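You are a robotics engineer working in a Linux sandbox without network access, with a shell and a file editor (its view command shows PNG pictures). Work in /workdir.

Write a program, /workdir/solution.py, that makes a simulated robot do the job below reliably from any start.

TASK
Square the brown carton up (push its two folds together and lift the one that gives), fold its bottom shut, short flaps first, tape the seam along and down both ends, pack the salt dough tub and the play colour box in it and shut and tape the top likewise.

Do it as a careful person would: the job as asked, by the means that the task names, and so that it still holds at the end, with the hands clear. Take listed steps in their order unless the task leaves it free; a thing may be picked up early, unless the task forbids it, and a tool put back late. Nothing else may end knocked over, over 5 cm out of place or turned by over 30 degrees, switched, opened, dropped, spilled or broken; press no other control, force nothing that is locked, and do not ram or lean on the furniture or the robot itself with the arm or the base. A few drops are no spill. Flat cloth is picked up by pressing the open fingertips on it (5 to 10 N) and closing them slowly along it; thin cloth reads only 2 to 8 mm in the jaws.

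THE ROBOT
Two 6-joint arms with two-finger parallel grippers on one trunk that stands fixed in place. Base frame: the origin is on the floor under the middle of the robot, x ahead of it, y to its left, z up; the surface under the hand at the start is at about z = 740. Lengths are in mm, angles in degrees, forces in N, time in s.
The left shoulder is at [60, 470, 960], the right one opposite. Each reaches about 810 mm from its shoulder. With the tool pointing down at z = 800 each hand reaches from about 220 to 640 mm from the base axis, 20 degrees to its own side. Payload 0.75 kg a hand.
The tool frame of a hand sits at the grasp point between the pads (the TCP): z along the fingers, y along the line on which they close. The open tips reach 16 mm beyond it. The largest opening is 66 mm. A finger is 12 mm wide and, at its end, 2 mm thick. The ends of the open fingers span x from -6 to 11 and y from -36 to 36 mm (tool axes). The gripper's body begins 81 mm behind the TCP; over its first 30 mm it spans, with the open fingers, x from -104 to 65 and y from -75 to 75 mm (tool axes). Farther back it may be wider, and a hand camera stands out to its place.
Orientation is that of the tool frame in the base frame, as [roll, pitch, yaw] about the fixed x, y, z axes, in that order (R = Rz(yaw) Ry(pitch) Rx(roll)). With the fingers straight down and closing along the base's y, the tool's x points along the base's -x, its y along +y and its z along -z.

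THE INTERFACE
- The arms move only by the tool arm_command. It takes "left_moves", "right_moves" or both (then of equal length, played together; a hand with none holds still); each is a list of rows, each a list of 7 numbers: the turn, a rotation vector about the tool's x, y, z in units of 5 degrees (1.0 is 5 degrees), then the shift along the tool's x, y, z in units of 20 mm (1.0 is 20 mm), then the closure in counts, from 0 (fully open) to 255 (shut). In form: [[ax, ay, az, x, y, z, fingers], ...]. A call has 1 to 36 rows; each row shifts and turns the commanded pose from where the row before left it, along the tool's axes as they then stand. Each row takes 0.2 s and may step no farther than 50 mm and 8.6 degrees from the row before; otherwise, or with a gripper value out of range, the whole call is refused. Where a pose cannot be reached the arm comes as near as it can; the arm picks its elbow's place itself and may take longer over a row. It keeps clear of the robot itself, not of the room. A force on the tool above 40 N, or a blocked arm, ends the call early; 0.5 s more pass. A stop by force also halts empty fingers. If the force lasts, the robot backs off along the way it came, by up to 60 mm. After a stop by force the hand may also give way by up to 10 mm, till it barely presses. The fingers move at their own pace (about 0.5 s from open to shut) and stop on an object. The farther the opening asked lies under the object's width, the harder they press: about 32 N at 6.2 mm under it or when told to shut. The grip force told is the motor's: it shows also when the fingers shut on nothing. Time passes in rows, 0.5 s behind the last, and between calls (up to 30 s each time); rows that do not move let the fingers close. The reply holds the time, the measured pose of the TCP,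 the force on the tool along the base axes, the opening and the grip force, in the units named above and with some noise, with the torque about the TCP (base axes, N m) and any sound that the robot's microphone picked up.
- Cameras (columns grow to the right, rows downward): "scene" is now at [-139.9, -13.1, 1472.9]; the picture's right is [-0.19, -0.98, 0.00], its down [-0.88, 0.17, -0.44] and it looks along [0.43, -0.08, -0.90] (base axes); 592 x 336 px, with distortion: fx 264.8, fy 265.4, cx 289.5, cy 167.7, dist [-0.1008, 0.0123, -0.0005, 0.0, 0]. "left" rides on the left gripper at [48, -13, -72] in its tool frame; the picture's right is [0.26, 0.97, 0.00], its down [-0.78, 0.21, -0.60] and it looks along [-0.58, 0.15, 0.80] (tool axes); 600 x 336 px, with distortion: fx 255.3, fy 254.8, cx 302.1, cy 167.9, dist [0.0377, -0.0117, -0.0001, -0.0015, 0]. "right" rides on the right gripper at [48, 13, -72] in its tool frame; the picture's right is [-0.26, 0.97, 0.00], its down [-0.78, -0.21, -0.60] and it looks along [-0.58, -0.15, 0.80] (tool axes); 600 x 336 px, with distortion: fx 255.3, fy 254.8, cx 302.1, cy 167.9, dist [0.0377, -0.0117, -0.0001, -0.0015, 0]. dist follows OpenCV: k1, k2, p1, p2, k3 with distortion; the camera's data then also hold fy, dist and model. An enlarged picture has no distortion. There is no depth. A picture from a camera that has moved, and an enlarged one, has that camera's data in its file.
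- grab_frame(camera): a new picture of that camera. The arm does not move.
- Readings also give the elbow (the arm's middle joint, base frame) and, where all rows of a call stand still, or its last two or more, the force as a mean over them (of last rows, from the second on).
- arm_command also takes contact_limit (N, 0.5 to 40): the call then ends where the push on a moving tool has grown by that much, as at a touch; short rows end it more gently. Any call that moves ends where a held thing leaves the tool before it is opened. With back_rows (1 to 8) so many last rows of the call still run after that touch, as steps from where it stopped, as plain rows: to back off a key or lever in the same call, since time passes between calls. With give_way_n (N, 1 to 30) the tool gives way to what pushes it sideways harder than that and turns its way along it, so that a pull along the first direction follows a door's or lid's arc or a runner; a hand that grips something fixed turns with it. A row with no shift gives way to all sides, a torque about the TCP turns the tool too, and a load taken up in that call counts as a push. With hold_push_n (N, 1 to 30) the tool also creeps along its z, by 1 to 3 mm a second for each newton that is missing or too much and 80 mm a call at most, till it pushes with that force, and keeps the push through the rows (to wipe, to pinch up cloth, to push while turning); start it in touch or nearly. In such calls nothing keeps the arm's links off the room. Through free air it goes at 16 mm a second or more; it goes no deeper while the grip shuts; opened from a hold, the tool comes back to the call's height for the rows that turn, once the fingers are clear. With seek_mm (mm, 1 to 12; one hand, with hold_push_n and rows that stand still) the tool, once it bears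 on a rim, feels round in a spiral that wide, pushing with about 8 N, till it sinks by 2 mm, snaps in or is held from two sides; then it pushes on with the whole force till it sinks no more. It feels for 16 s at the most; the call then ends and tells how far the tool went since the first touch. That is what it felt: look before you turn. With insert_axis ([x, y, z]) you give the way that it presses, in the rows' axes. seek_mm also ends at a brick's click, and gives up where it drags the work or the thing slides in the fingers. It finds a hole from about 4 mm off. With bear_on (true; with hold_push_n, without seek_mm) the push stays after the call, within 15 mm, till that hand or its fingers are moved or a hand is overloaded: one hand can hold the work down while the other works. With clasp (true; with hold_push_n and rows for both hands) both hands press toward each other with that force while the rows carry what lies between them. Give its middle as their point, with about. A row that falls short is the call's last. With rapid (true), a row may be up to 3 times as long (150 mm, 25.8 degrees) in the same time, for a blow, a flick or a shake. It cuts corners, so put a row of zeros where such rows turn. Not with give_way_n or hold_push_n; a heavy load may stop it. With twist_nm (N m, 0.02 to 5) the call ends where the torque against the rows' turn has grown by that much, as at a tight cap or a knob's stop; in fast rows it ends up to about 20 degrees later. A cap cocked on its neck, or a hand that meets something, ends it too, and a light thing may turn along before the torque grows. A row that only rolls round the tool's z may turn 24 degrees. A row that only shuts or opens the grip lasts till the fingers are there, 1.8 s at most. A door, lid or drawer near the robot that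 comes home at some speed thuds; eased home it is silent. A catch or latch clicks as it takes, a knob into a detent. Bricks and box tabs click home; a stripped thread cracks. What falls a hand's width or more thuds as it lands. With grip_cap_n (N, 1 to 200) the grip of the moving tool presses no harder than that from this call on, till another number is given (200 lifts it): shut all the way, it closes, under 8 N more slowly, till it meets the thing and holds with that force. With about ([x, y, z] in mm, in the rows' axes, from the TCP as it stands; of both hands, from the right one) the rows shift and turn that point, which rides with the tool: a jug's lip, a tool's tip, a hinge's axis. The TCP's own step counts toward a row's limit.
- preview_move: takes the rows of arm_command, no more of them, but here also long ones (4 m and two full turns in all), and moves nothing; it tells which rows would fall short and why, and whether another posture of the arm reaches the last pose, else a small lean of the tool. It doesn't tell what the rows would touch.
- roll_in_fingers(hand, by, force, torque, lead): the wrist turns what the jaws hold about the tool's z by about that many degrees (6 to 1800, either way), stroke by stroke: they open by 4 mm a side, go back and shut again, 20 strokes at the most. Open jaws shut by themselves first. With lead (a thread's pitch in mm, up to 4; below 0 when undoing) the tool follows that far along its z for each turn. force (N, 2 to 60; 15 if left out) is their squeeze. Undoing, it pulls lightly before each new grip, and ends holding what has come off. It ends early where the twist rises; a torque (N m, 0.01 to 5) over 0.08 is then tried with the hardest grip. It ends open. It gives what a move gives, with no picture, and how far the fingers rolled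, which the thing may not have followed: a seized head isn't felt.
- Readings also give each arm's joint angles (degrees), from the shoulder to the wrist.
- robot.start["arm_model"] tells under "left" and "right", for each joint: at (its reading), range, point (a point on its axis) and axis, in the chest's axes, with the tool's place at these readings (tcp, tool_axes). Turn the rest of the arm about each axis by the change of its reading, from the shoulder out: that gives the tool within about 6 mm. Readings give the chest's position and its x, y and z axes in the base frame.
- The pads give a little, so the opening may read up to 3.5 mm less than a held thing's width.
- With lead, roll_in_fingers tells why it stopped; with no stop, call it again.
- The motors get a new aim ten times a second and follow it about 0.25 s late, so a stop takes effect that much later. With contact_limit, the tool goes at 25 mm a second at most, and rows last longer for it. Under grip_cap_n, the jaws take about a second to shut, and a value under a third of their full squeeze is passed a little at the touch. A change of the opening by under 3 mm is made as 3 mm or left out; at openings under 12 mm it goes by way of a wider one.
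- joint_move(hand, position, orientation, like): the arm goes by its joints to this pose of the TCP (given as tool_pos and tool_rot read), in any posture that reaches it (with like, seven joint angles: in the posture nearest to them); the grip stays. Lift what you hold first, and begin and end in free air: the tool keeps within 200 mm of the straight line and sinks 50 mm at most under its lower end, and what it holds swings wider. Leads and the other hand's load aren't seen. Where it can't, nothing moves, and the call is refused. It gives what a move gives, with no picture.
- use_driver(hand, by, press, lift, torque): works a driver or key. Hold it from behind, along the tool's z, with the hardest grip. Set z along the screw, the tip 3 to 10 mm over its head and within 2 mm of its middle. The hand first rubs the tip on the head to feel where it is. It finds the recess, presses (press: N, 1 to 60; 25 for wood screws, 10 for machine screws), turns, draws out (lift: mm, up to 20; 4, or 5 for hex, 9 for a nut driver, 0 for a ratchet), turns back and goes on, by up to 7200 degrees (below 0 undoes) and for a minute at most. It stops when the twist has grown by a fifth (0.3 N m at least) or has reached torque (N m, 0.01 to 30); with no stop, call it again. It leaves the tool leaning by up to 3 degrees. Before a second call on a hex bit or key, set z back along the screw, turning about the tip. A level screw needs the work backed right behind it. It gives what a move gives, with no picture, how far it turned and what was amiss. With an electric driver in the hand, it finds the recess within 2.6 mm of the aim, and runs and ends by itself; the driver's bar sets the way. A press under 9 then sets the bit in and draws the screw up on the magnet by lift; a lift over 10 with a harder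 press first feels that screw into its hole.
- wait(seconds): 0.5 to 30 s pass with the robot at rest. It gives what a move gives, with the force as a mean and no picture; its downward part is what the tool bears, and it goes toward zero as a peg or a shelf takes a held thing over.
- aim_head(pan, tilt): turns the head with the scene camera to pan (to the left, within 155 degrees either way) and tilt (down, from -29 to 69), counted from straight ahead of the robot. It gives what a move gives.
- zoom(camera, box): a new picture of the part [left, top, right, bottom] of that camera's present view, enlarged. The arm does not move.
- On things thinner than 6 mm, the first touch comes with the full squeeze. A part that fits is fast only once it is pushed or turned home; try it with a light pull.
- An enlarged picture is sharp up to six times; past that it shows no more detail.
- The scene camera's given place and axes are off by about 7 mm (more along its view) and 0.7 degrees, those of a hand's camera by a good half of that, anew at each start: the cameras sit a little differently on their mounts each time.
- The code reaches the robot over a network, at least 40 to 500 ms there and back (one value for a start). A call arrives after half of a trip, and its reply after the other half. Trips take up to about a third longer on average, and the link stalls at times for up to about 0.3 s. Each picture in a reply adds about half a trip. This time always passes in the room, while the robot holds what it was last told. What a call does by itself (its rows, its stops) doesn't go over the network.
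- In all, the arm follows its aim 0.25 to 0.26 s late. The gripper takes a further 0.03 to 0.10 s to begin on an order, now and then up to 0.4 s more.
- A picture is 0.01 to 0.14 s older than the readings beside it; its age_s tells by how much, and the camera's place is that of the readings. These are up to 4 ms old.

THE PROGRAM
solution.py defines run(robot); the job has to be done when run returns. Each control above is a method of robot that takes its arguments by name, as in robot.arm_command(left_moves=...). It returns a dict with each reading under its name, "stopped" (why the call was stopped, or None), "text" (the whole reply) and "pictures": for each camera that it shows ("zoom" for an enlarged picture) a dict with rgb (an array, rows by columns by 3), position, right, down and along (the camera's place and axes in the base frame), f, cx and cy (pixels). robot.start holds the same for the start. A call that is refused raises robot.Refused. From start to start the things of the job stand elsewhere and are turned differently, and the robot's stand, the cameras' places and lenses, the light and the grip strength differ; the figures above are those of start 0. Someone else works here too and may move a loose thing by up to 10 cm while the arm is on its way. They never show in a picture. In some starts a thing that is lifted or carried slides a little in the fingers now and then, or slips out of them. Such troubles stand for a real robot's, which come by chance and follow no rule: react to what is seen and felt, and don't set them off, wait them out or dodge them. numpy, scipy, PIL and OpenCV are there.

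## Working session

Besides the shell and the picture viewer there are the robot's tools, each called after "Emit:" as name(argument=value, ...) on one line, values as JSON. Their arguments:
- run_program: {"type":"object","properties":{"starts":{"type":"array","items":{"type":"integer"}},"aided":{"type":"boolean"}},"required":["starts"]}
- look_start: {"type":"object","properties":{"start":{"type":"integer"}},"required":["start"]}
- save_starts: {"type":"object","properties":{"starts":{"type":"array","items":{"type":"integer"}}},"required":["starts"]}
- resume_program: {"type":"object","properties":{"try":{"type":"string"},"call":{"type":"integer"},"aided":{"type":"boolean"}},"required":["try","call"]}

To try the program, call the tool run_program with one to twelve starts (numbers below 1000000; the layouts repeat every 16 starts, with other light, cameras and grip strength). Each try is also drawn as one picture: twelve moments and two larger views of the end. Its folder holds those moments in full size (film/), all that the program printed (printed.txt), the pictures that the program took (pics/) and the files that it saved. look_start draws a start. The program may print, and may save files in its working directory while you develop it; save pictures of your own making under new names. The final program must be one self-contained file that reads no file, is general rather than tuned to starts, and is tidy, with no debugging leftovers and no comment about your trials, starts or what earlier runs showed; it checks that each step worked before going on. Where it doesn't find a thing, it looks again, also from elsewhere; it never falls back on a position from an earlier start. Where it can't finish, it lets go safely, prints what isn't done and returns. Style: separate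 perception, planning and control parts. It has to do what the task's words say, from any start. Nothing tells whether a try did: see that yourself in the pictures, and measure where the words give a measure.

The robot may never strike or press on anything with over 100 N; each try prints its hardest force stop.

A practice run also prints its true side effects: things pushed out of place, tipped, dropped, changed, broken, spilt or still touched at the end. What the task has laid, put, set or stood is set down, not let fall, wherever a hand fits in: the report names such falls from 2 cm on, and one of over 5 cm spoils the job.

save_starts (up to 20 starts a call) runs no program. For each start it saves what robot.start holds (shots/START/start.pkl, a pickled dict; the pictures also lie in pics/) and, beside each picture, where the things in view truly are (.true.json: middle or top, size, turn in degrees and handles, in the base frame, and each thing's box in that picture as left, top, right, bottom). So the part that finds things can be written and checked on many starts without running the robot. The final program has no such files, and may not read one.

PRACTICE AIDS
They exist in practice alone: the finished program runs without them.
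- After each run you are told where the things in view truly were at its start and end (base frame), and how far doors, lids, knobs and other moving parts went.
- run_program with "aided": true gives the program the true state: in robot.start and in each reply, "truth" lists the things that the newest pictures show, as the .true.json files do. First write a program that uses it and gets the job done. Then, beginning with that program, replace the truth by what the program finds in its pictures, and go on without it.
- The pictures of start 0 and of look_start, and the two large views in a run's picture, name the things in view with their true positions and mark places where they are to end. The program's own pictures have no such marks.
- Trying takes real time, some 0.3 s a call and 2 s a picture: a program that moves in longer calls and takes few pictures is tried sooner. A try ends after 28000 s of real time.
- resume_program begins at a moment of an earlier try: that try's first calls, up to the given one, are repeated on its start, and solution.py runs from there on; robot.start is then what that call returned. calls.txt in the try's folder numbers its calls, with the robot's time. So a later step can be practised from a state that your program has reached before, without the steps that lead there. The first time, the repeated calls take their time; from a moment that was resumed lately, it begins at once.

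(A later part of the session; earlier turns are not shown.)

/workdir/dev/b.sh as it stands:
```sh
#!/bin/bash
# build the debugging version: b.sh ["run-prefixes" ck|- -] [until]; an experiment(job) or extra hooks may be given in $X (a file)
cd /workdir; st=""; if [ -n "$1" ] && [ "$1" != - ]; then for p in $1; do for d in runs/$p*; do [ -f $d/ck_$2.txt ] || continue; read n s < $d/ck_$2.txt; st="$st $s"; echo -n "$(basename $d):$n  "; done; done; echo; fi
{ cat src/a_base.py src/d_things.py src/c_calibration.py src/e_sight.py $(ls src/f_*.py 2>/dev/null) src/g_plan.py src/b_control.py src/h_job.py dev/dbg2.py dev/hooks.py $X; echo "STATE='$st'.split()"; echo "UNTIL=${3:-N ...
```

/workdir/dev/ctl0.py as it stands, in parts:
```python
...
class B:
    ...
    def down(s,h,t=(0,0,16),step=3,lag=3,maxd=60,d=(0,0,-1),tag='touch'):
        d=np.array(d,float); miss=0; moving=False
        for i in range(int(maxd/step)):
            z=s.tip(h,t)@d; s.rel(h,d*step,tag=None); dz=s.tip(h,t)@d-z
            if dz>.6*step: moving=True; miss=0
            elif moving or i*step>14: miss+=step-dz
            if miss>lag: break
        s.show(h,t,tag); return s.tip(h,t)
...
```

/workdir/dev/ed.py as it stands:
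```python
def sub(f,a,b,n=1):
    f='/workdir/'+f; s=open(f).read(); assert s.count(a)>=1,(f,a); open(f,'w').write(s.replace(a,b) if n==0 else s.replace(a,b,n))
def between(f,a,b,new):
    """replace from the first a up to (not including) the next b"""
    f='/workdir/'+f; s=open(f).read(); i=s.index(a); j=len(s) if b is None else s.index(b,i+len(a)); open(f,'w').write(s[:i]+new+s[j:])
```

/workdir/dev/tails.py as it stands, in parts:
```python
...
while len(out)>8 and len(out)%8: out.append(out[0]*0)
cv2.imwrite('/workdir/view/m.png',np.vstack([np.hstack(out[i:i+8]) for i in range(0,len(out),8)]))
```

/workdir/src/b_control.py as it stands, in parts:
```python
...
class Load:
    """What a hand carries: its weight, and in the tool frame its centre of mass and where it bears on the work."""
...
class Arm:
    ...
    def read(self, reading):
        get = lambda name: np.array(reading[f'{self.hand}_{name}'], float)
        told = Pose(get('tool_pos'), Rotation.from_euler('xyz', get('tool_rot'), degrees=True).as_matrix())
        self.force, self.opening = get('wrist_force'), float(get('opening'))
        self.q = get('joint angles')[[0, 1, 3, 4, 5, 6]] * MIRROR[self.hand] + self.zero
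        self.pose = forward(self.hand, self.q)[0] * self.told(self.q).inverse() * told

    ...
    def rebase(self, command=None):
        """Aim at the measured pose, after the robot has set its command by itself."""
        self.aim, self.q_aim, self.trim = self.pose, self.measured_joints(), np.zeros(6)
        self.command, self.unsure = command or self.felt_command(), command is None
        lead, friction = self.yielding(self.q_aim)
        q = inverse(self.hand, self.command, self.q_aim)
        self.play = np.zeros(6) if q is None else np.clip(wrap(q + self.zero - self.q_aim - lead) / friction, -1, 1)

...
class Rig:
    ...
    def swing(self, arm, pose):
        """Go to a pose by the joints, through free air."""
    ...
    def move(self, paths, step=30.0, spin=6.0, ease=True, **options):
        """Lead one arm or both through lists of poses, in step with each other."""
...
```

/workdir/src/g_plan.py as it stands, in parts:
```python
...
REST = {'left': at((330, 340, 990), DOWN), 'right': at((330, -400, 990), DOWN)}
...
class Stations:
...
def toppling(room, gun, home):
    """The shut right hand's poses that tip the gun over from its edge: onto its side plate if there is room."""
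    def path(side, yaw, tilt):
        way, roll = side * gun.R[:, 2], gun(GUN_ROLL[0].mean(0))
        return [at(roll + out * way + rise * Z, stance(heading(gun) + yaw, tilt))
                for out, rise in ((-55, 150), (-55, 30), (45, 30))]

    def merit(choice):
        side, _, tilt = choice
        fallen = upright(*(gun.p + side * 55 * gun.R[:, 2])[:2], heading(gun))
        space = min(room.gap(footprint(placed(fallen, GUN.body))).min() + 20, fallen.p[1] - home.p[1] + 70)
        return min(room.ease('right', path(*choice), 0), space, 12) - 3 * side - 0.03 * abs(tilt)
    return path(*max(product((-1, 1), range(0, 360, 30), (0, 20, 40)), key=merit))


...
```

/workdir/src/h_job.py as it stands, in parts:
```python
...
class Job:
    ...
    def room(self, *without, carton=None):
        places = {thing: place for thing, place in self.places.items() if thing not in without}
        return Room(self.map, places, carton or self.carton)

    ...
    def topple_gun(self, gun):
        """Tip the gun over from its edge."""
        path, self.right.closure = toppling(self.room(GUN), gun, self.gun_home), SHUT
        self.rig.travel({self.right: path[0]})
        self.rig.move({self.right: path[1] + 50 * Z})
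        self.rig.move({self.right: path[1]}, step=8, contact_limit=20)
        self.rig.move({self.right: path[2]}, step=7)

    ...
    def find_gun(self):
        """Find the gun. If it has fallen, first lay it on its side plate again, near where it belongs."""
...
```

```bash
cd /workdir && python3 - <<'E'
import sys; sys.path.insert(0,'dev')
from ed import *
sub('src/g_plan.py','''    """The shut right hand's poses that tip the gun over from its edge: onto its side plate if there is room."""
''','''    """The shut right hand's poses that tip the gun over from its edge: onto its side plate if there is room.

    The finger rises as it pushes, or its friction would hold the gun down."""
''')
sub('src/g_plan.py',"((-55, 150), (-55, 30), (45, 30))","((-55, 150), (-55, 14), (-35, 14), (45, 58))")
sub('src/h_job.py',"self.rig.move({self.right: path[2]}, step=7)","self.rig.move({self.right: path[2:]}, step=7)")
E
cat > dev/x_topple.py <<'E'
def experiment(job):
    for arm in job.arms:
        arm.read(job.rig.readings); arm.push=np.zeros(3); arm.load=Load(); arm.rebase(); job.rig.swing(arm,REST[arm.hand])
    job.taken={}; job.gun_fell=True
    job.find_gun()
E
X="dev/x_full.py dev/x_topple.py" dev/b.sh "143_start112" 13 | cut -c1-100
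```

```text
143_start112:516  
```

Emit:
resume_program(try="143_start112", call=596, aided=true)

```text
start 112: the program ran to its end; ended at 1123 s after 33 calls; force stops 0; side effects: none; picture: runs/146_start112/film.png
truly, at the start (base frame, mm): brown carton middle [472.0, -96.0, 742.0], turned -92.0 degrees; salt dough tub middle [300.0, 73.0, 771.0], turned 142.0 degrees; brown carton inside top [430.0, -94.0, 813.0], turned -92.0 degrees; play colour box middle [466.0, 128.0, 765.0], turned -179.0 degrees; brown carton back bottom flap middle [384.0, -233.0, 751.0], turned to 0.0 degrees (shut 90.0, open 0.0); brown carton back wall middle [468.0, -235.0, 751.0], turned to 178.0 degrees (shut 90.0, open 0.0); brown carton front bottom flap middle [388.0, -93.0, 742.0], turned to 0.0 degrees (shut 90.0, open 0.0); brown carton left bottom flap middle [393.0, -63.0, 748.0], turned to 0.0 degrees (shut 90.0, open 0.0); brown carton left wall middle [473.0, -66.0, 748.0], turned to 2.0 degrees (shut 90.0, open 0.0); brown carton back top flap middle [551.0, -238.0, 751.0], turned to 0.0 degrees (shut 90.0, open 0.0); brown carton front top flap middle [555.0, -98.0, 742.0], turned to 0.0 degrees (shut 90.0, open 0.0); brown carton left top flap middle [552.0, -68.0, 748.0], turned to 0.0 degrees (shut 90.0, open 0.0); red tape gun middle [436.0, -430.0, 769.0], turned 5.0 degrees; noodle die middle [328.0, 350.0, 747.0], turned 90.0 degrees; pin cap middle [423.0, 350.0, 749.0], turned 90.0 degrees; carton leaflet middle [723.0, -116.0, 873.0], turned -91.0 degrees
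truly, at the end (base frame, mm): brown carton middle [404.0, -66.0, 790.0], turned -49.0 degrees; salt dough tub middle [322.0, -57.0, 779.0], turned -101.0 degrees; play colour box middle [364.0, -113.0, 770.0], turned -141.0 degrees; noodle die middle [328.0, 350.0, 747.0], turned 90.0 degrees; pin cap middle [423.0, 350.0, 749.0], turned 90.0 degrees; red tape gun middle [441.0, -435.0, 769.0], turned 2.0 degrees; star die middle [338.0, 440.0, 747.0], turned 90.0 degrees; lever knob middle [433.0, 440.0, 757.0], turned 90.0 degrees; brown carton right top flap middle [393.0, -165.0, 834.0], turned to 90.1 degrees (shut 90.0, open 0.0); press piston middle [528.0, 345.0, 777.0], turned 90.0 degrees; brown carton back top flap middle [326.0, -140.0, 838.0], turned to 90.1 degrees (shut 90.0, open 0.0); brown carton right wall middle [417.0, -192.0, 790.0], turned to 87.8 degrees (shut 90.0, open 0.0); press barrel middle [538.0, 435.0, 775.0], turned 90.0 degrees; brown carton back wall middle [298.0, -163.0, 790.0], turned to 92.2 degrees (shut 90.0, open 0.0); brown carton front top flap middle [377.0, -89.0, 838.0], turned to 90.3 degrees (shut 90.0, open 0.0); press stand middle [485.0, 565.0, 837.0], turned -90.0 degrees
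truly, parts that move: brown carton back bottom flap turns from 90 (shut) to 0 (open) degrees: 0 at the start, -10.7 to 90.3 on the way, 90 at the end; brown carton back wall turns from 90 (shut) to 0 (open) degrees: 178 at the start, 45 to 178 on the way, 92.2 at the end; brown carton front bottom flap turns from 90 (shut) to 0 (open) degrees: 0 at the start, -1.7 to 90.4 on the way, 90 at the end; brown carton left bottom flap turns from 90 (shut) to 0 (open) degrees: 0 at the start, -1.8 to 98.1 on the way, 89.7 at the end; brown carton left wall turns from 90 (shut) to 0 (open) degrees: 2 at the start, 2 to 135 on the way, 87.8 at the end; brown carton back top flap turns from 90 (shut) to 0 (open) degrees: 0 at the start, -1.9 to 90.4 on the way, 90.1 at the end; brown carton front top flap turns from 90 (shut) to 0 (open) degrees: 0 at the start, -2.4 to 90.4 on the way, 90.3 at the end; brown carton left top flap turns from 90 (shut) to 0 (open) degrees: 0 at the start, -0.5 to 93.3 on the way, 90 at the end
```

```bash
cd /workdir && cat runs/146_start112/log.txt | cut -c1-200; cat dev/final.sh
```

```text
   521 fallen (array([ 428., -474.,  791.]), 126, array([ 0.3, -1. ,  0. ])) True true [ 437. -479.  789.] y126 t90 h772
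   526 topple_gun true [ 543. -418.  769.] y99 t0 h769
   531 fallen (array([ 535., -417.,  769.]), 98, array([0., 0., 1.])) True true [ 543. -418.  769.] y99 t0 h769
   542 fetch_gun true [ 441. -435.  769.] y2 t0 h769
   549 see gun S [ 435.6 -434.4    1.5]  err [-5.4  0.6 -0.5]
DONE 1122.2
#!/bin/bash
cd /workdir; cat src/a_base.py src/d_things.py src/c_calibration.py src/e_sight.py $(ls src/f_*.py 2>/dev/null) src/g_plan.py src/b_control.py src/h_job.py src/z_run.py > solution.py; python3 -m pyflakes solution.py; python3 -m py_compile solution.py; wc -l solution.py
```

```bash
cd /workdir && dev/final.sh 2>&1 | tail -1; python3 dev/unused.py; awk 'length>120' solution.py; cp -r src bak/src_147; cp solution.py bak/solution_147.py
```

```text
2361 solution.py
def run
def __call__
def __mul__
def __add__
def __sub__
undefined set()
no doc: []
```

Emit:
run_program(starts=[200,201,202,203,204,205,206,207])

```text
start 200: the program ran to its end; ended at 1132 s after 631 calls; force stops 0; side effects: none; picture: runs/147_start200/film.png
truly, at the start (base frame, mm): brown carton middle [482.0, -61.0, 742.0], turned -67.0 degrees; salt dough tub middle [392.0, 213.0, 771.0], turned 165.0 degrees; brown carton inside top [444.0, -77.0, 813.0], turned -67.0 degrees; play colour box middle [493.0, 262.0, 765.0], turned 35.0 degrees; brown carton left bottom flap middle [397.0, -63.0, 748.0], turned to 0.0 degrees (shut 90.0, open 0.0); brown carton front bottom flap middle [405.0, -93.0, 742.0], turned to 0.0 degrees (shut 90.0, open 0.0); noodle die middle [378.0, 350.0, 747.0], turned 90.0 degrees; brown carton left wall middle [471.0, -33.0, 748.0], turned to 2.0 degrees (shut 90.0, open 0.0); pin cap middle [473.0, 350.0, 749.0], turned 90.0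 degrees; brown carton left top flap middle [545.0, -2.0, 748.0], turned to 0.0 degrees (shut 90.0, open 0.0); brown carton back bottom flap middle [459.0, -222.0, 751.0], turned to 0.0 degrees (shut 90.0, open 0.0); brown carton front top flap middle [560.0, -29.0, 742.0], turned to 0.0 degrees (shut 90.0, open 0.0); press piston middle [578.0, 345.0, 777.0], turned 90.0 degrees; star die middle [388.0, 440.0, 747.0], turned 90.0 degrees; brown carton back wall middle [536.0, -190.0, 751.0], turned to 178.0 degrees (shut 90.0, open 0.0)
truly, at the end (base frame, mm): brown carton middle [411.0, -64.0, 790.0], turned -44.0 degrees; noodle die middle [378.0, 350.0, 747.0], turned 90.0 degrees; star die middle [388.0, 440.0, 747.0], turned 90.0 degrees; pin cap middle [473.0, 350.0, 749.0], turned 90.0 degrees; brown carton right top flap middle [409.0, -162.0, 834.0], turned to 90.0 degrees (shut 90.0, open 0.0); brown carton back top flap middle [337.0, -142.0, 838.0], turned to 90.1 degrees (shut 90.0, open 0.0); lever knob middle [483.0, 440.0, 757.0], turned 90.0 degrees; brown carton back wall middle [312.0, -167.0, 790.0], turned to 90.5 degrees (shut 90.0, open 0.0); red tape gun middle [517.0, -431.0, 769.0], turned -5.0 degrees; brown carton right wall middle [434.0, -187.0, 790.0], turned to 89.5 degrees (shut 90.0, open 0.0); press piston middle [578.0, 345.0, 777.0], turned 90.0 degrees; brown carton front top flap middle [386.0, -89.0, 838.0], turned to 90.3 degrees (shut 90.0, open 0.0); press barrel middle [588.0, 435.0, 775.0], turned 90.0 degrees; brown carton left top flap middle [314.0, -69.0, 834.0], turned to 90.0 degrees (shut 90.0, open 0.0); press stand middle [536.0, 565.0, 837.0], turned -90.0 degrees; brown carton left wall middle [288.0, -44.0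, 790.0], turned to 89.5 degrees (shut 90.0, open 0.0)
truly, parts that move: brown carton left bottom flap turns from 90 (shut) to 0 (open) degrees: 0 at the start, -0.6 to 95 on the way, 89.7 at the end; brown carton front bottom flap turns from 90 (shut) to 0 (open) degrees: 0 at the start, -4.2 to 90.4 on the way, 90 at the end; brown carton left wall turns from 90 (shut) to 0 (open) degrees: 2 at the start, 2 to 135 on the way, 89.5 at the end; brown carton left top flap turns from 90 (shut) to 0 (open) degrees: 0 at the start, -0.8 to 92.6 on the way, 90 at the end; brown carton back bottom flap turns from 90 (shut) to 0 (open) degrees: 0 at the start, -8.4 to 90.4 on the way, 90 at the end; brown carton front top flap turns from 90 (shut) to 0 (open) degrees: 0 at the start, -0.4 to 90.4 on the way, 90.3 at the end; brown carton back wall turns from 90 (shut) to 0 (open) degrees: 178 at the start, 45 to 178 on the way, 90.5 at the end; brown carton back top flap turns from 90 (shut) to 0 (open) degrees: 0 at the start, -0.6 to 90.4 on the way, 90.1 at the end
The carton is packed, and taped at the bottom and the top.

start 201: the program ran to its end; ended at 1134 s after 597 calls; force stops 0; side effects: none; picture: runs/147_start201/film.png
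truly, at the start (base frame, mm): salt dough tub middle [347.0, 111.0, 771.0], turned 157.0 degrees; brown carton inside top [241.0, -89.0, 813.0], turned -88.0 degrees; play colour box middle [456.0, 36.0, 765.0], turned -143.0 degrees; brown carton back top flap middle [372.0, -224.0, 751.0], turned to 0.0 degrees (shut 90.0, open 0.0); brown carton back wall middle [289.0, -227.0, 751.0], turned to 178.0 degrees (shut 90.0, open 0.0); brown carton front top flap middle [367.0, -84.0, 742.0], turned to 0.0 degrees (shut 90.0, open 0.0); brown carton left top flap middle [362.0, -54.0, 748.0], turned to 0.0 degrees (shut 90.0, open 0.0); pin cap middle [373.0, 250.0, 749.0], turned 90.0 degrees; brown carton back bottom flap middle [205.0, -230.0, 751.0], turned to 0.0 degrees (shut 90.0, open 0.0); brown carton left wall middle [282.0, -57.0, 748.0], turned to 2.0 degrees (shut 90.0, open 0.0); noodle die middle [278.0, 250.0, 747.0], turned 90.0 degrees; press piston middle [478.0, 245.0, 777.0], turned 90.0 degrees; carton leaflet middle [645.0, -233.0, 873.0], turned -90.0 degrees; brown carton left bottom flap middle [202.0, -60.0, 748.0], turned to 0.0 degrees (shut 90.0, open 0.0); lever knob middle [383.0, 340.0, 757.0], turned 90.0 degrees; star die middle [288.0, 340.0, 747.0], turned 90.0 degrees
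truly, at the end (base frame, mm): brown carton middle [396.0, -67.0, 790.0], turned -45.0 degrees; lever knob middle [383.0, 340.0, 757.0], turned 90.0 degrees; star die middle [288.0, 340.0, 747.0], turned 90.0 degrees; pin cap middle [373.0, 250.0, 749.0], turned 90.0 degrees; press barrel middle [488.0, 335.0, 775.0], turned 90.0 degrees; noodle die middle [278.0, 250.0, 747.0], turned 90.0 degrees; press stand middle [436.0, 465.0, 837.0], turned -90.0 degrees; press piston middle [478.0, 245.0, 777.0], turned 90.0 degrees; brown carton right top flap middle [392.0, -166.0, 834.0], turned to 90.0 degrees (shut 90.0, open 0.0); brown carton back top flap middle [322.0, -145.0, 838.0], turned to 90.2 degrees (shut 90.0, open 0.0); brown carton right wall middle [418.0, -191.0, 790.0], turned to 88.8 degrees (shut 90.0, open 0.0); brown carton back wall middle [296.0, -171.0, 790.0], turned to 91.2 degrees (shut 90.0, open 0.0); red tape gun middle [447.0, -594.0, 769.0], turned 10.0 degrees; pivot pin middle [393.0, 595.0, 780.0], turned 90.0 degrees; pin block middle [393.0, 595.0, 762.0], turned -90.0 degrees; brown carton front top flap middle [371.0, -92.0, 838.0], turned to 90.3 degrees (shut 90.0, open 0.0)
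truly, parts that move: brown carton back top flap turns from 90 (shut) to 0 (open) degrees: 0 at the start, -1.5 to 90.4 on the way, 90.2 at the end; brown carton back wall turns from 90 (shut) to 0 (open) degrees: 178 at the start, 45 to 178 on the way, 91.2 at the end; brown carton front top flap turns from 90 (shut) to 0 (open) degrees: 0 at the start, -2.2 to 90.4 on the way, 90.3 at the end; brown carton left top flap turns from 90 (shut) to 0 (open) degrees: 0 at the start, -0.8 to 94 on the way, 90 at the end; brown carton back bottom flap turns from 90 (shut) to 0 (open) degrees: 0 at the start, -10.3 to 90.4 on the way, 90 at the end; brown carton left wall turns from 90 (shut) to 0 (open) degrees: 2 at the start, 2 to 135 on the way, 88.8 at the end; brown carton left bottom flap turns from 90 (shut) to 0 (open) degrees: 0 at the start, -1.1 to 94.7 on the way, 89.7 at the end; brown carton front bottom flap turns from 90 (shut) to 0 (open) degrees: 0 at the start, -1.5 to 90.4 on the way, 90 at the end
The carton is packed, and taped at the bottom and the top.

start 202: the program ran to its end; ended at 924 s after 585 calls; force stops 0; side effects: none; picture: runs/147_start202/film.png
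truly, at the start (base frame, mm): brown carton middle [365.0, -69.0, 742.0], turned -111.0 degrees; salt dough tub middle [327.0, 167.0, 771.0], turned 158.0 degrees; brown carton inside top [326.0, -54.0, 813.0], turned -111.0 degrees; play colour box middle [461.0, 174.0, 765.0], turned 99.0 degrees; brown carton left wall middle [376.0, -41.0, 748.0], turned to 2.0 degrees (shut 90.0, open 0.0); brown carton back wall middle [315.0, -199.0, 751.0], turned to 178.0 degrees (shut 90.0, open 0.0); brown carton left bottom flap middle [301.0, -12.0, 748.0], turned to 0.0 degrees (shut 90.0, open 0.0); brown carton front bottom flap middle [287.0, -39.0, 742.0], turned to 0.0 degrees (shut 90.0, open 0.0); brown carton back bottom flap middle [237.0, -169.0, 751.0], turned to 0.0 degrees (shut 90.0, open 0.0); brown carton left top flap middle [451.0, -69.0, 748.0], turned to 0.0 degrees (shut 90.0, open 0.0); brown carton front top flap middle [443.0, -99.0, 742.0], turned to 0.0 degrees (shut 90.0, open 0.0); brown carton back top flap middle [393.0, -230.0, 751.0], turned to 0.0 degrees (shut 90.0, open 0.0); red tape gun middle [417.0, -396.0, 769.0], turned 27.0 degrees; noodle die middle [278.0, 400.0, 747.0], turned 90.0 degrees; pin cap middle [373.0, 400.0, 749.0], turned 90.0 degrees; press piston middle [478.0, 395.0, 777.0], turned 90.0 degrees
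truly, at the end (base frame, mm): brown carton middle [391.0, -60.0, 790.0], turned -46.0 degrees; red tape gun middle [422.0, -393.0, 769.0], turned 27.0 degrees; noodle die middle [278.0, 400.0, 747.0], turned 90.0 degrees; pin cap middle [373.0, 400.0, 749.0], turned 90.0 degrees; press piston middle [478.0, 395.0, 777.0], turned 90.0 degrees; lever knob middle [383.0, 490.0, 757.0], turned 90.0 degrees; star die middle [288.0, 490.0, 747.0], turned 90.0 degrees; brown carton right top flap middle [386.0, -160.0, 834.0], turned to 90.0 degrees (shut 90.0, open 0.0); brown carton back top flap middle [317.0, -138.0, 838.0], turned to 90.2 degrees (shut 90.0, open 0.0); brown carton right wall middle [412.0, -185.0, 790.0], turned to 87.7 degrees (shut 90.0, open 0.0); press barrel middle [488.0, 485.0, 775.0], turned 90.0 degrees; brown carton back wall middle [291.0, -163.0, 790.0], turned to 92.3 degrees (shut 90.0, open 0.0); brown carton front top flap middle [365.0, -84.0, 838.0], turned to 90.3 degrees (shut 90.0, open 0.0); press stand middle [436.0, 615.0, 837.0], turned -90.0 degrees; brown carton left top flap middle [296.0, -63.0, 834.0], turned to 90.0 degrees (shut 90.0, open 0.0); dough press leaflet middle [697.0, 425.0, 873.0], turned -90.0 degrees
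truly, parts that move: brown carton left wall turns from 90 (shut) to 0 (open) degrees: 2 at the start, 2 to 135 on the way, 87.7 at the end; brown carton back wall turns from 90 (shut) to 0 (open) degrees: 178 at the start, 45 to 178 on the way, 92.3 at the end; brown carton left bottom flap turns from 90 (shut) to 0 (open) degrees: 0 at the start, -0.7 to 96.1 on the way, 89.7 at the end; brown carton front bottom flap turns from 90 (shut) to 0 (open) degrees: 0 at the start, -2.1 to 90.4 on the way, 90 at the end; brown carton back bottom flap turns from 90 (shut) to 0 (open) degrees: 0 at the start, -11.3 to 90.4 on the way, 90 at the end; brown carton left top flap turns from 90 (shut) to 0 (open) degrees: 0 at the start, -1.6 to 90 on the way, 90 at the end; brown carton front top flap turns from 90 (shut) to 0 (open) degrees: 0 at the start, -0.3 to 90.3 on the way, 90.3 at the end; brown carton back top flap turns from 90 (shut) to 0 (open) degrees: 0 at the start, -2.9 to 90.3 on the way, 90.2 at the end
The carton is packed, and taped at the bottom and the top.

start 203: the program ran to its end; ended at 1173 s after 633 calls; force stops 0; side effects: none; picture: runs/147_start203/film.png
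truly, at the start (base frame, mm): salt dough tub middle [414.0, 79.0, 771.0], turned 88.0 degrees; brown carton inside top [361.0, -195.0, 813.0], turned -90.0 degrees; play colour box middle [519.0, -40.0, 765.0], turned -175.0 degrees; pivot pin middle [443.0, 595.0, 780.0], turned 90.0 degrees; pin block middle [443.0, 595.0, 762.0], turned -90.0 degrees; catch dish middle [328.0, 590.0, 751.0], turned 90.0 degrees; press lever middle [456.0, 675.0, 756.0], turned -86.0 degrees; press stand middle [486.0, 465.0, 837.0], turned -90.0 degrees; brown carton back bottom flap middle [319.0, -335.0, 751.0], turned to 0.0 degrees (shut 90.0, open 0.0); brown carton back wall middle [403.0, -335.0, 751.0], turned to 178.0 degrees (shut 90.0, open 0.0); lever knob middle [433.0, 340.0, 757.0], turned 90.0 degrees; star die middle [338.0, 340.0, 747.0], turned 90.0 degrees; brown carton back top flap middle [487.0, -335.0, 751.0], turned to 0.0 degrees (shut 90.0, open 0.0); brown carton front bottom flap middle [319.0, -195.0, 742.0], turned to 0.0 degrees (shut 90.0, open 0.0); brown carton left bottom flap middle [323.0, -165.0, 748.0], turned to 0.0 degrees (shut 90.0, open 0.0); brown carton left wall middle [403.0, -165.0, 748.0], turned to 2.0 degrees (shut 90.0, open 0.0)
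truly, at the end (base frame, mm): brown carton middle [391.0, -61.0, 790.0], turned -46.0 degrees; star die middle [338.0, 340.0, 747.0], turned 90.0 degrees; lever knob middle [433.0, 340.0, 757.0], turned 90.0 degrees; noodle die middle [328.0, 250.0, 747.0], turned 90.0 degrees; pin cap middle [423.0, 250.0, 749.0], turned 90.0 degrees; brown carton right top flap middle [387.0, -161.0, 834.0], turned to 90.0 degrees (shut 90.0, open 0.0); press barrel middle [538.0, 335.0, 775.0], turned 90.0 degrees; press stand middle [486.0, 465.0, 837.0], turned -90.0 degrees; brown carton back top flap middle [318.0, -140.0, 838.0], turned to 90.2 degrees (shut 90.0, open 0.0); red tape gun middle [444.0, -569.0, 769.0], turned 9.0 degrees; brown carton right wall middle [413.0, -186.0, 790.0], turned to 87.7 degrees (shut 90.0, open 0.0); press piston middle [528.0, 245.0, 777.0], turned 90.0 degrees; brown carton back wall middle [292.0, -165.0, 790.0], turned to 92.3 degrees (shut 90.0, open 0.0); pivot pin middle [443.0, 595.0, 780.0], turned 90.0 degrees; catch dish middle [328.0, 590.0, 751.0], turned 90.0 degrees; brown carton front top flap middle [366.0, -86.0, 838.0], turned to 90.3 degrees (shut 90.0, open 0.0)
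truly, parts that move: brown carton back bottom flap turns from 90 (shut) to 0 (open) degrees: 0 at the start, -10.6 to 90.3 on the way, 90 at the end; brown carton back wall turns from 90 (shut) to 0 (open) degrees: 178 at the start, 45 to 178 on the way, 92.3 at the end; brown carton back top flap turns from 90 (shut) to 0 (open) degrees: 0 at the start, -1.1 to 90.4 on the way, 90.2 at the end; brown carton front bottom flap turns from 90 (shut) to 0 (open) degrees: 0 at the start, -2.2 to 90.4 on the way, 90 at the end; brown carton left bottom flap turns from 90 (shut) to 0 (open) degrees: 0 at the start, -0.8 to 94.9 on the way, 89.7 at the end; brown carton left wall turns from 90 (shut) to 0 (open) degrees: 2 at the start, 2 to 135 on the way, 87.7 at the end; brown carton front top flap turns from 90 (shut) to 0 (open) degrees: 0 at the start, -1.2 to 90.4 on the way, 90.3 at the end; brown carton left top flap turns from 90 (shut) to 0 (open) degrees: 0 at the start, -0.8 to 94.9 on the way, 90 at the end
The carton is packed, and taped at the bottom and the top.

start 204: the program ran to its end; ended at 1076 s after 587 calls; force stops 0; side effects: none; picture: runs/147_start204/film.png
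truly, at the start (base frame, mm): brown carton middle [403.0, 5.0, 742.0], turned -90.0 degrees; salt dough tub middle [442.0, 196.0, 771.0], turned 13.0 degrees; brown carton inside top [361.0, 5.0, 813.0], turned -90.0 degrees; play colour box middle [466.0, 296.0, 765.0], turned -91.0 degrees; pin cap middle [423.0, 450.0, 749.0], turned 90.0 degrees; press piston middle [528.0, 445.0, 777.0], turned 90.0 degrees; noodle die middle [328.0, 450.0, 747.0], turned 90.0 degrees; brown carton left bottom flap middle [323.0, 35.0, 748.0], turned to 0.0 degrees (shut 90.0, open 0.0); brown carton front bottom flap middle [319.0, 5.0, 742.0], turned to 0.0 degrees (shut 90.0, open 0.0); brown carton back bottom flap middle [319.0, -135.0, 751.0], turned to 0.0 degrees (shut 90.0, open 0.0); brown carton left wall middle [403.0, 35.0, 748.0], turned to 2.0 degrees (shut 90.0, open 0.0); brown carton back wall middle [403.0, -135.0, 751.0], turned to 178.0 degrees (shut 90.0, open 0.0); lever knob middle [433.0, 540.0, 757.0], turned 90.0 degrees; press barrel middle [538.0, 535.0, 775.0], turned 90.0 degrees; star die middle [338.0, 540.0, 747.0], turned 90.0 degrees; brown carton left top flap middle [483.0, 35.0, 748.0], turned to 0.0 degrees (shut 90.0, open 0.0)
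truly, at the end (base frame, mm): brown carton middle [399.0, -69.0, 790.0], turned -48.0 degrees; noodle die middle [328.0, 450.0, 747.0], turned 90.0 degrees; red tape gun middle [454.0, -377.0, 769.0], turned 2.0 degrees; pin cap middle [423.0, 450.0, 749.0], turned 90.0 degrees; brown carton right top flap middle [392.0, -170.0, 834.0], turned to 90.0 degrees (shut 90.0, open 0.0); brown carton back top flap middle [324.0, -146.0, 838.0], turned to 90.1 degrees (shut 90.0, open 0.0); brown carton right wall middle [417.0, -195.0, 790.0], turned to 87.3 degrees (shut 90.0, open 0.0); brown carton back wall middle [297.0, -170.0, 790.0], turned to 92.7 degrees (shut 90.0, open 0.0); star die middle [338.0, 540.0, 747.0], turned 90.0 degrees; press piston middle [528.0, 445.0, 777.0], turned 90.0 degrees; lever knob middle [433.0, 540.0, 757.0], turned 90.0 degrees; brown carton front top flap middle [373.0, -93.0, 838.0], turned to 90.3 degrees (shut 90.0, open 0.0); press barrel middle [538.0, 535.0, 775.0], turned 90.0 degrees; brown carton left top flap middle [305.0, -70.0, 834.0], turned to 90.0 degrees (shut 90.0, open 0.0); brown carton left wall middle [280.0, -45.0, 790.0], turned to 87.3 degrees (shut 90.0, open 0.0); press stand middle [486.0, 665.0, 837.0], turned -90.0 degrees
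truly, parts that move: brown carton left bottom flap turns from 90 (shut) to 0 (open) degrees: 0 at the start, -1.4 to 96.3 on the way, 89.7 at the end; brown carton front bottom flap turns from 90 (shut) to 0 (open) degrees: 0 at the start, -1.5 to 90.4 on the way, 90 at the end; brown carton back bottom flap turns from 90 (shut) to 0 (open) degrees: 0 at the start, -11.2 to 90.4 on the way, 90 at the end; brown carton left wall turns from 90 (shut) to 0 (open) degrees: 2 at the start, 2 to 135 on the way, 87.3 at the end; brown carton back wall turns from 90 (shut) to 0 (open) degrees: 178 at the start, 45 to 178 on the way, 92.7 at the end; brown carton left top flap turns from 90 (shut) to 0 (open) degrees: 0 at the start, -1.1 to 90 on the way, 90 at the end; brown carton front top flap turns from 90 (shut) to 0 (open) degrees: 0 at the start, -1.4 to 90.3 on the way, 90.3 at the end; brown carton back top flap turns from 90 (shut) to 0 (open) degrees: 0 at the start, -2.8 to 90.3 on the way, 90.1 at the end
The carton is packed, and taped at the bottom and the top.

start 205: the program ran to its end; ended at 1149 s after 646 calls; force stops 0; side effects: none; picture: runs/147_start205/film.png
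truly, at the start (base frame, mm): brown carton middle [472.0, -160.0, 742.0], turned -115.0 degrees; salt dough tub middle [321.0, 33.0, 771.0], turned 117.0 degrees; brown carton inside top [434.0, -142.0, 813.0], turned -115.0 degrees; play colour box middle [523.0, 30.0, 765.0], turned 80.0 degrees; noodle die middle [328.0, 300.0, 747.0], turned 90.0 degrees; brown carton back bottom flap middle [337.0, -251.0, 751.0], turned to 0.0 degrees (shut 90.0, open 0.0); pin cap middle [423.0, 300.0, 749.0], turned 90.0 degrees; brown carton left bottom flap middle [412.0, -99.0, 748.0], turned to 0.0 degrees (shut 90.0, open 0.0); brown carton back wall middle [413.0, -287.0, 751.0], turned to 178.0 degrees (shut 90.0, open 0.0); brown carton front bottom flap middle [396.0, -124.0, 742.0], turned to 0.0 degrees (shut 90.0, open 0.0); press piston middle [528.0, 295.0, 777.0], turned 90.0 degrees; brown carton back top flap middle [489.0, -322.0, 751.0], turned to 0.0 degrees (shut 90.0, open 0.0); brown carton left wall middle [485.0, -132.0, 748.0], turned to 2.0 degrees (shut 90.0, open 0.0); star die middle [338.0, 390.0, 747.0], turned 90.0 degrees; lever knob middle [433.0, 390.0, 757.0], turned 90.0 degrees; brown carton front top flap middle [548.0, -195.0, 742.0], turned to 0.0 degrees (shut 90.0, open 0.0)
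truly, at the end (base frame, mm): brown carton middle [398.0, -65.0, 790.0], turned -47.0 degrees; noodle die middle [328.0, 300.0, 747.0], turned 90.0 degrees; star die middle [338.0, 390.0, 747.0], turned 90.0 degrees; lever knob middle [433.0, 390.0, 757.0], turned 90.0 degrees; pin cap middle [423.0, 300.0, 749.0], turned 90.0 degrees; red tape gun middle [452.0, -500.0, 769.0], turned 2.0 degrees; brown carton right top flap middle [391.0, -166.0, 834.0], turned to 90.0 degrees (shut 90.0, open 0.0); brown carton back top flap middle [323.0, -143.0, 838.0], turned to 90.2 degrees (shut 90.0, open 0.0); brown carton right wall middle [416.0, -191.0, 790.0], turned to 87.6 degrees (shut 90.0, open 0.0); press piston middle [528.0, 295.0, 777.0], turned 90.0 degrees; press barrel middle [538.0, 385.0, 775.0], turned 90.0 degrees; brown carton back wall middle [297.0, -167.0, 790.0], turned to 92.4 degrees (shut 90.0, open 0.0); press stand middle [485.0, 515.0, 837.0], turned -90.0 degrees; brown carton front top flap middle [372.0, -89.0, 838.0], turned to 90.3 degrees (shut 90.0, open 0.0); brown carton left top flap middle [303.0, -67.0, 834.0], turned to 90.0 degrees (shut 90.0, open 0.0); pivot pin middle [443.0, 645.0, 780.0], turned 90.0 degrees
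truly, parts that move: brown carton back bottom flap turns from 90 (shut) to 0 (open) degrees: 0 at the start, -10.4 to 90.4 on the way, 90 at the end; brown carton left bottom flap turns from 90 (shut) to 0 (open) degrees: 0 at the start, -0.9 to 100.2 on the way, 89.7 at the end; brown carton back wall turns from 90 (shut) to 0 (open) degrees: 178 at the start, 45 to 178 on the way, 92.4 at the end; brown carton front bottom flap turns from 90 (shut) to 0 (open) degrees: 0 at the start, 0 to 90.4 on the way, 90 at the end; brown carton back top flap turns from 90 (shut) to 0 (open) degrees: 0 at the start, -1.7 to 90.3 on the way, 90.2 at the end; brown carton left wall turns from 90 (shut) to 0 (open) degrees: 2 at the start, 2 to 135 on the way, 87.6 at the end; brown carton front top flap turns from 90 (shut) to 0 (open) degrees: 0 at the start, -2.4 to 90.3 on the way, 90.3 at the end; brown carton left top flap turns from 90 (shut) to 0 (open) degrees: 0 at the start, -0.6 to 90 on the way, 90 at the end
The carton is packed, and taped at the bottom and the top.

start 206: the program ran to its end; ended at 1362 s after 736 calls; force stops 0; side effects: none; picture: runs/147_start206/film.png
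truly, at the start (base frame, mm): salt dough tub middle [338.0, 45.0, 771.0], turned -177.0 degrees; brown carton inside top [455.0, -120.0, 813.0], turned -139.0 degrees; play colour box middle [340.0, 219.0, 765.0], turned -21.0 degrees; brown carton back wall middle [376.0, -244.0, 751.0], turned to 178.0 degrees (shut 90.0, open 0.0); brown carton back bottom flap middle [321.0, -180.0, 751.0], turned to 0.0 degrees (shut 90.0, open 0.0); brown carton back top flap middle [431.0, -307.0, 751.0], turned to 0.0 degrees (shut 90.0, open 0.0); brown carton front bottom flap middle [427.0, -89.0, 742.0], turned to 0.0 degrees (shut 90.0, open 0.0); brown carton left wall middle [505.0, -133.0, 748.0], turned to 2.0 degrees (shut 90.0, open 0.0); brown carton left bottom flap middle [453.0, -72.0, 748.0], turned to 0.0 degrees (shut 90.0, open 0.0); brown carton front top flap middle [537.0, -216.0, 742.0], turned to 0.0 degrees (shut 90.0, open 0.0); brown carton left top flap middle [557.0, -193.0, 748.0], turned to 0.0 degrees (shut 90.0, open 0.0); red tape gun middle [469.0, -436.0, 769.0], turned -1.0 degrees; noodle die middle [328.0, 350.0, 747.0], turned 90.0 degrees
truly, at the end (base frame, mm): brown carton middle [397.0, -74.0, 790.0], turned -48.0 degrees; noodle die middle [328.0, 350.0, 747.0], turned 90.0 degrees; pin cap middle [423.0, 350.0, 749.0], turned 90.0 degrees; star die middle [338.0, 440.0, 747.0], turned 90.0 degrees; lever knob middle [433.0, 440.0, 757.0], turned 90.0 degrees; brown carton right top flap middle [388.0, -174.0, 834.0], turned to 90.0 degrees (shut 90.0, open 0.0); red tape gun middle [468.0, -439.0, 769.0], turned -4.0 degrees; brown carton back top flap middle [320.0, -149.0, 838.0], turned to 90.2 degrees (shut 90.0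, open 0.0); press piston middle [528.0, 345.0, 777.0], turned 90.0 degrees; brown carton right wall middle [413.0, -200.0, 790.0], turned to 87.9 degrees (shut 90.0, open 0.0); brown carton back wall middle [293.0, -173.0, 790.0], turned to 92.1 degrees (shut 90.0, open 0.0); press barrel middle [538.0, 435.0, 775.0], turned 90.0 degrees; brown carton front top flap middle [371.0, -97.0, 838.0], turned to 90.3 degrees (shut 90.0, open 0.0); press stand middle [485.0, 565.0, 837.0], turned -90.0 degrees; brown carton left top flap middle [302.0, -73.0, 834.0], turned to 90.0 degrees (shut 90.0, open 0.0); brown carton left wall middle [278.0, -47.0, 790.0], turned to 87.9 degrees (shut 90.0, open 0.0)
truly, parts that move: brown carton back wall turns from 90 (shut) to 0 (open) degrees: 178 at the start, 45 to 178 on the way, 92.1 at the end; brown carton back bottom flap turns from 90 (shut) to 0 (open) degrees: 0 at the start, -10.6 to 90.4 on the way, 90 at the end; brown carton back top flap turns from 90 (shut) to 0 (open) degrees: 0 at the start, -1.6 to 90.4 on the way, 90.2 at the end; brown carton front bottom flap turns from 90 (shut) to 0 (open) degrees: 0 at the start, -0.7 to 90.4 on the way, 90 at the end; brown carton left wall turns from 90 (shut) to 0 (open) degrees: 2 at the start, 2 to 135 on the way, 87.9 at the end; brown carton left bottom flap turns from 90 (shut) to 0 (open) degrees: 0 at the start, -0.7 to 94.6 on the way, 89.7 at the end; brown carton front top flap turns from 90 (shut) to 0 (open) degrees: 0 at the start, -2.6 to 90.3 on the way, 90.3 at the end; brown carton left top flap turns from 90 (shut) to 0 (open) degrees: 0 at the start, -0.6 to 90.9 on the way, 90 at the end
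The carton is packed, and taped at the bottom and the top.

start 207: the program ran to its end; ended at 942 s after 593 calls; force stops 0; side effects: none; picture: runs/147_start207/film.png
truly, at the start (base frame, mm): brown carton middle [512.0, -109.0, 742.0], turned -101.0 degrees; salt dough tub middle [492.0, 74.0, 771.0], turned 126.0 degrees; brown carton inside top [471.0, -101.0, 813.0], turned -101.0 degrees; play colour box middle [373.0, 150.0, 765.0], turned -126.0 degrees; brown carton back bottom flap middle [404.0, -230.0, 751.0], turned to 0.0 degrees (shut 90.0, open 0.0); brown carton front bottom flap middle [430.0, -93.0, 742.0], turned to 0.0 degrees (shut 90.0, open 0.0); brown carton back wall middle [486.0, -246.0, 751.0], turned to 178.0 degrees (shut 90.0, open 0.0); brown carton left bottom flap middle [439.0, -64.0, 748.0], turned to 0.0 degrees (shut 90.0, open 0.0); brown carton left wall middle [518.0, -79.0, 748.0], turned to 2.0 degrees (shut 90.0, open 0.0); brown carton back top flap middle [568.0, -262.0, 751.0], turned to 0.0 degrees (shut 90.0, open 0.0); brown carton front top flap middle [595.0, -124.0, 742.0], turned to 0.0 degrees (shut 90.0, open 0.0); brown carton left top flap middle [596.0, -94.0, 748.0], turned to 0.0 degrees (shut 90.0, open 0.0); red tape gun middle [473.0, -427.0, 769.0], turned 20.0 degrees; noodle die middle [378.0, 350.0, 747.0], turned 90.0 degrees; pin cap middle [473.0, 350.0, 749.0], turned 90.0 degrees; press piston middle [578.0, 345.0, 777.0], turned 90.0 degrees
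truly, at the end (base frame, mm): brown carton middle [415.0, -63.0, 790.0], turned -45.0 degrees; noodle die middle [378.0, 350.0, 747.0], turned 90.0 degrees; star die middle [388.0, 440.0, 747.0], turned 90.0 degrees; red tape gun middle [478.0, -426.0, 769.0], turned 19.0 degrees; pin cap middle [473.0, 350.0, 749.0], turned 90.0 degrees; brown carton right top flap middle [412.0, -161.0, 834.0], turned to 90.0 degrees (shut 90.0, open 0.0); lever knob middle [483.0, 440.0, 757.0], turned 90.0 degrees; brown carton back top flap middle [339.0, -140.0, 838.0], turned to 90.2 degrees (shut 90.0, open 0.0); brown carton back wall middle [314.0, -165.0, 790.0], turned to 90.2 degrees (shut 90.0, open 0.0); brown carton right wall middle [437.0, -186.0, 790.0], turned to 89.8 degrees (shut 90.0, open 0.0); press piston middle [578.0, 345.0, 777.0], turned 90.0 degrees; press barrel middle [588.0, 435.0, 775.0], turned 90.0 degrees; brown carton front top flap middle [390.0, -88.0, 838.0], turned to 90.3 degrees (shut 90.0, open 0.0); brown carton left top flap middle [318.0, -68.0, 834.0], turned to 90.0 degrees (shut 90.0, open 0.0); press stand middle [536.0, 565.0, 837.0], turned -90.0 degrees; brown carton left wall middle [292.0, -43.0, 790.0], turned to 89.8 degrees (shut 90.0, open 0.0)
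truly, parts that move: brown carton back bottom flap turns from 90 (shut) to 0 (open) degrees: 0 at the start, -10.1 to 90.4 on the way, 90 at the end; brown carton front bottom flap turns from 90 (shut) to 0 (open) degrees: 0 at the start, -2.4 to 90.4 on the way, 90 at the end; brown carton back wall turns from 90 (shut) to 0 (open) degrees: 178 at the start, 45 to 178 on the way, 90.2 at the end; brown carton left bottom flap turns from 90 (shut) to 0 (open) degrees: 0 at the start, -0.7 to 92.6 on the way, 89.7 at the end; brown carton left wall turns from 90 (shut) to 0 (open) degrees: 2 at the start, 2 to 135 on the way, 89.8 at the end; brown carton back top flap turns from 90 (shut) to 0 (open) degrees: 0 at the start, -1.1 to 90.4 on the way, 90.2 at the end; brown carton front top flap turns from 90 (shut) to 0 (open) degrees: 0 at the start, -1.4 to 90.3 on the way, 90.3 at the end; brown carton left top flap turns from 90 (shut) to 0 (open) degrees: 0 at the start, -0.7 to 93.3 on the way, 90 at the end
The carton is packed, and taped at the bottom and the top.
```

View /workdir/runs/147_start206/film.png

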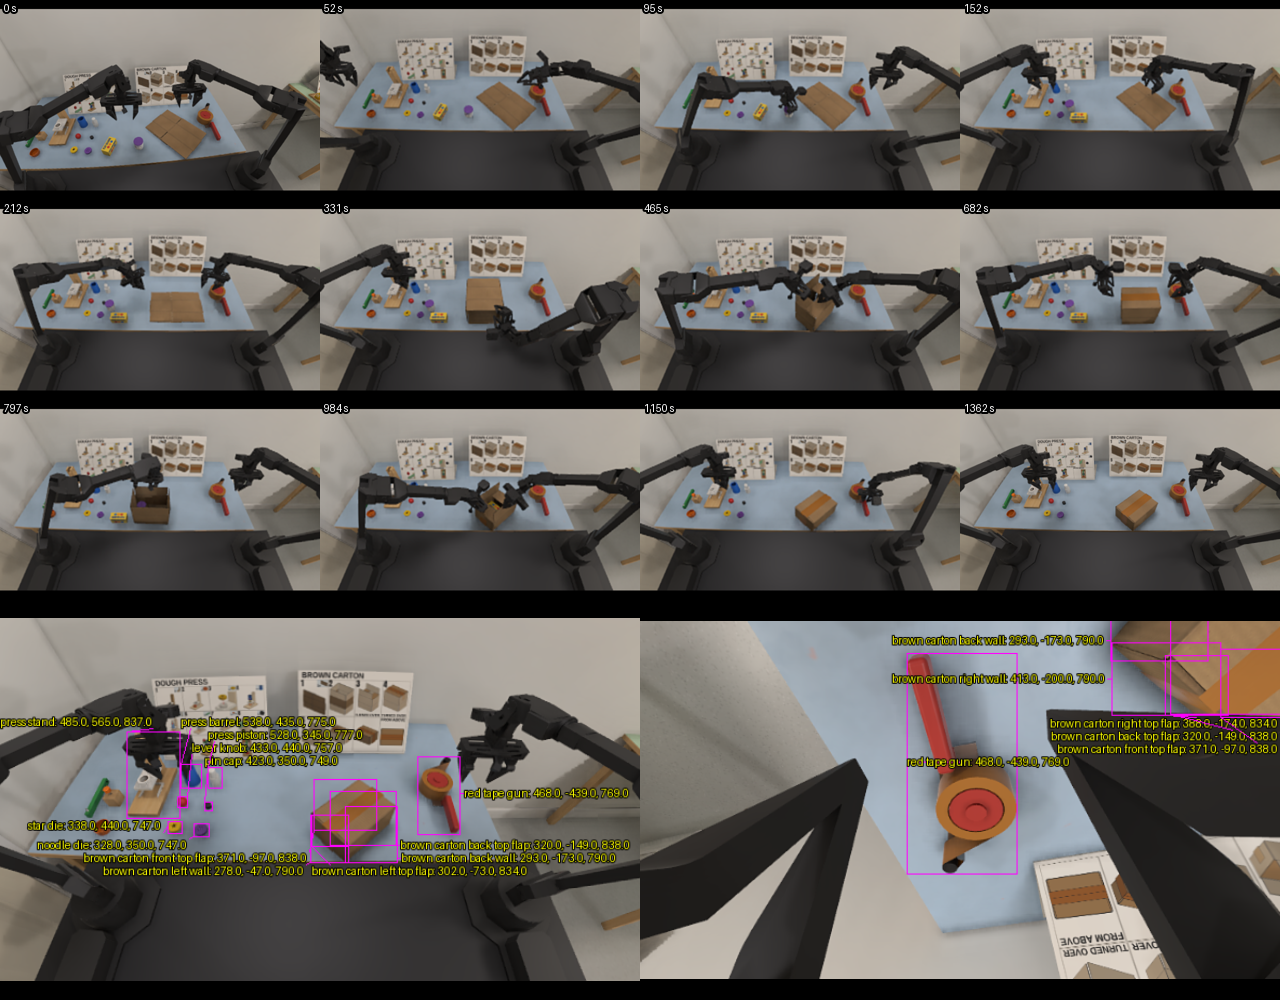

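```bash
cd /workdir; ls runs/147_start206 runs/147_start206/film; ls runs/147_start206/pics | grep png | tail -50 | tr '\n' ' '; cat dev/mont.py
```

```text
runs/147_start206:
calls.txt
film
film.png
pics
printed.txt
solution.py

runs/147_start206/film:
00_0s.png
01_52s.png
02_95s.png
03_152s.png
04_212s.png
05_331s.png
06_465s.png
07_682s.png
08_797s.png
09_984s.png
10_1150s.png
11_1362s.png
407_left.png 408_right.png 412_zoom.png 433_zoom.png 459_zoom.png 460_zoom.png 461_zoom.png 462_zoom.png 463_zoom.png 464_zoom.png 475_zoom.png 477_left.png 483_zoom.png 497_zoom.png 498_zoom.png 499_zoom.png 500_zoom.png 501_zoom.png 513_zoom.png 515_left.png 523_zoom.png 534_zoom.png 535_zoom.png 536_zoom.png 546_zoom.png 572_zoom.png 620_zoom.png 621_zoom.png 622_zoom.png 624_right.png 636_zoom.png 684_zoom.png 694_zoom.png 695_zoom.png 696_zoom.png 697_zoom.png 700_left.png 703_zoom.png 709_zoom.png 710_zoom.png 711_zoom.png 713_right.png 727_zoom.png 777_zoom.png 786_zoom.png 788_zoom.png 789_zoom.png 790_zoom.png 793_left.png 794_right.png import sys,cv2,numpy as np,os
# usage: mont.py out cols scale files...
out,cols,scale=sys.argv[1],int(sys.argv[2]),float(sys.argv[3])
ims=[]
for f in sys.argv[4:]:
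    i=cv2.imread(f)
    if i is None: continue
    c=np.zeros((336,600,3),np.uint8)
    if i.shape[0]>336 or i.shape[1]>600:
        s=min(336/i.shape[0],600/i.shape[1]); i=cv2.resize(i,None,fx=s,fy=s,interpolation=cv2.INTER_AREA)
    c[:i.shape[0],:i.shape[1]]=i[:336,:600]
    c=cv2.resize(c,None,fx=scale,fy=scale,interpolation=cv2.INTER_CUBIC if scale>1 else cv2.INTER_AREA)
    cv2.putText(c,os.path.basename(f)[:-4],(4,14),0,0.5,(0,255,255),1,cv2.LINE_AA)
    ims.append(c)
while len(ims)%cols: ims.append(ims[0]*0)
cv2.imwrite(out,np.vstack([np.hstack(ims[i:i+cols]) for i in range(0,len(ims),cols)]))
```

```bash
cd /workdir && cat > dev/verify.py <<'E'
"""verify.py prefixes: one row per unaided run: bottom seam, its two ends, contents, top seam, its two ends"""
import sys,glob,os,cv2,numpy as np
rows=[]
for d in sorted(d for p in sys.argv[1:] for d in glob.glob(f'/workdir/runs/{p}*')):
    P={int(os.path.basename(f).split('_')[0]):f for f in glob.glob(d+'/pics/*.png')}; N=sorted(P)
    pairs=[n for n in N if n>100 and P[n].endswith('left.png') and P.get(n+1,'').endswith('right.png')]
    lefts=[n for n in N if pairs and n>pairs[0] and P[n].endswith('left.png') and n not in pairs]
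    if not pairs or not lefts: print(d,'incomplete'); continue
    bottom=max(n for n in pairs if n<lefts[0]); top=pairs[-1]
    def both(n):
        h=cv2.cvtColor(cv2.imread(P[n]),cv2.COLOR_BGR2HSV)[60:280,150:450].astype(int)
        return min(((abs(h[...,0]-26)<7)&(h[...,1]>140)&(h[...,2]>70)).sum(),((abs(h[...,0]-138)<16)&(h[...,1]>70)).sum())
    inside=max((n for n in N if lefts[-1]<n<min(top,lefts[-1]+40) and 'zoom' in P[n]),key=both)
    prev=lambda n:max(m for m in N if m<n)
    ims=[cv2.resize(cv2.imread(P[n]),(216,122),interpolation=cv2.INTER_AREA) for n in (prev(bottom),bottom,bottom+1,inside,prev(top),top,top+1)]
    cv2.putText(ims[0],d.split('start')[-1],(2,14),0,.5,(0,255,255),1,cv2.LINE_AA); rows.append(np.hstack(ims))
    print(os.path.basename(d),pairs)
cv2.imwrite('/workdir/view/m.png',np.vstack(rows))
E
python3 dev/verify.py 147
```

```text
/workdir/runs/147_start200 incomplete
147_start201 [351, 649]
147_start202 [352, 635]
147_start203 [379, 687]
147_start204 [320, 639]
147_start205 [375, 700]
147_start206 [407, 793]
147_start207 [350, 642]
```

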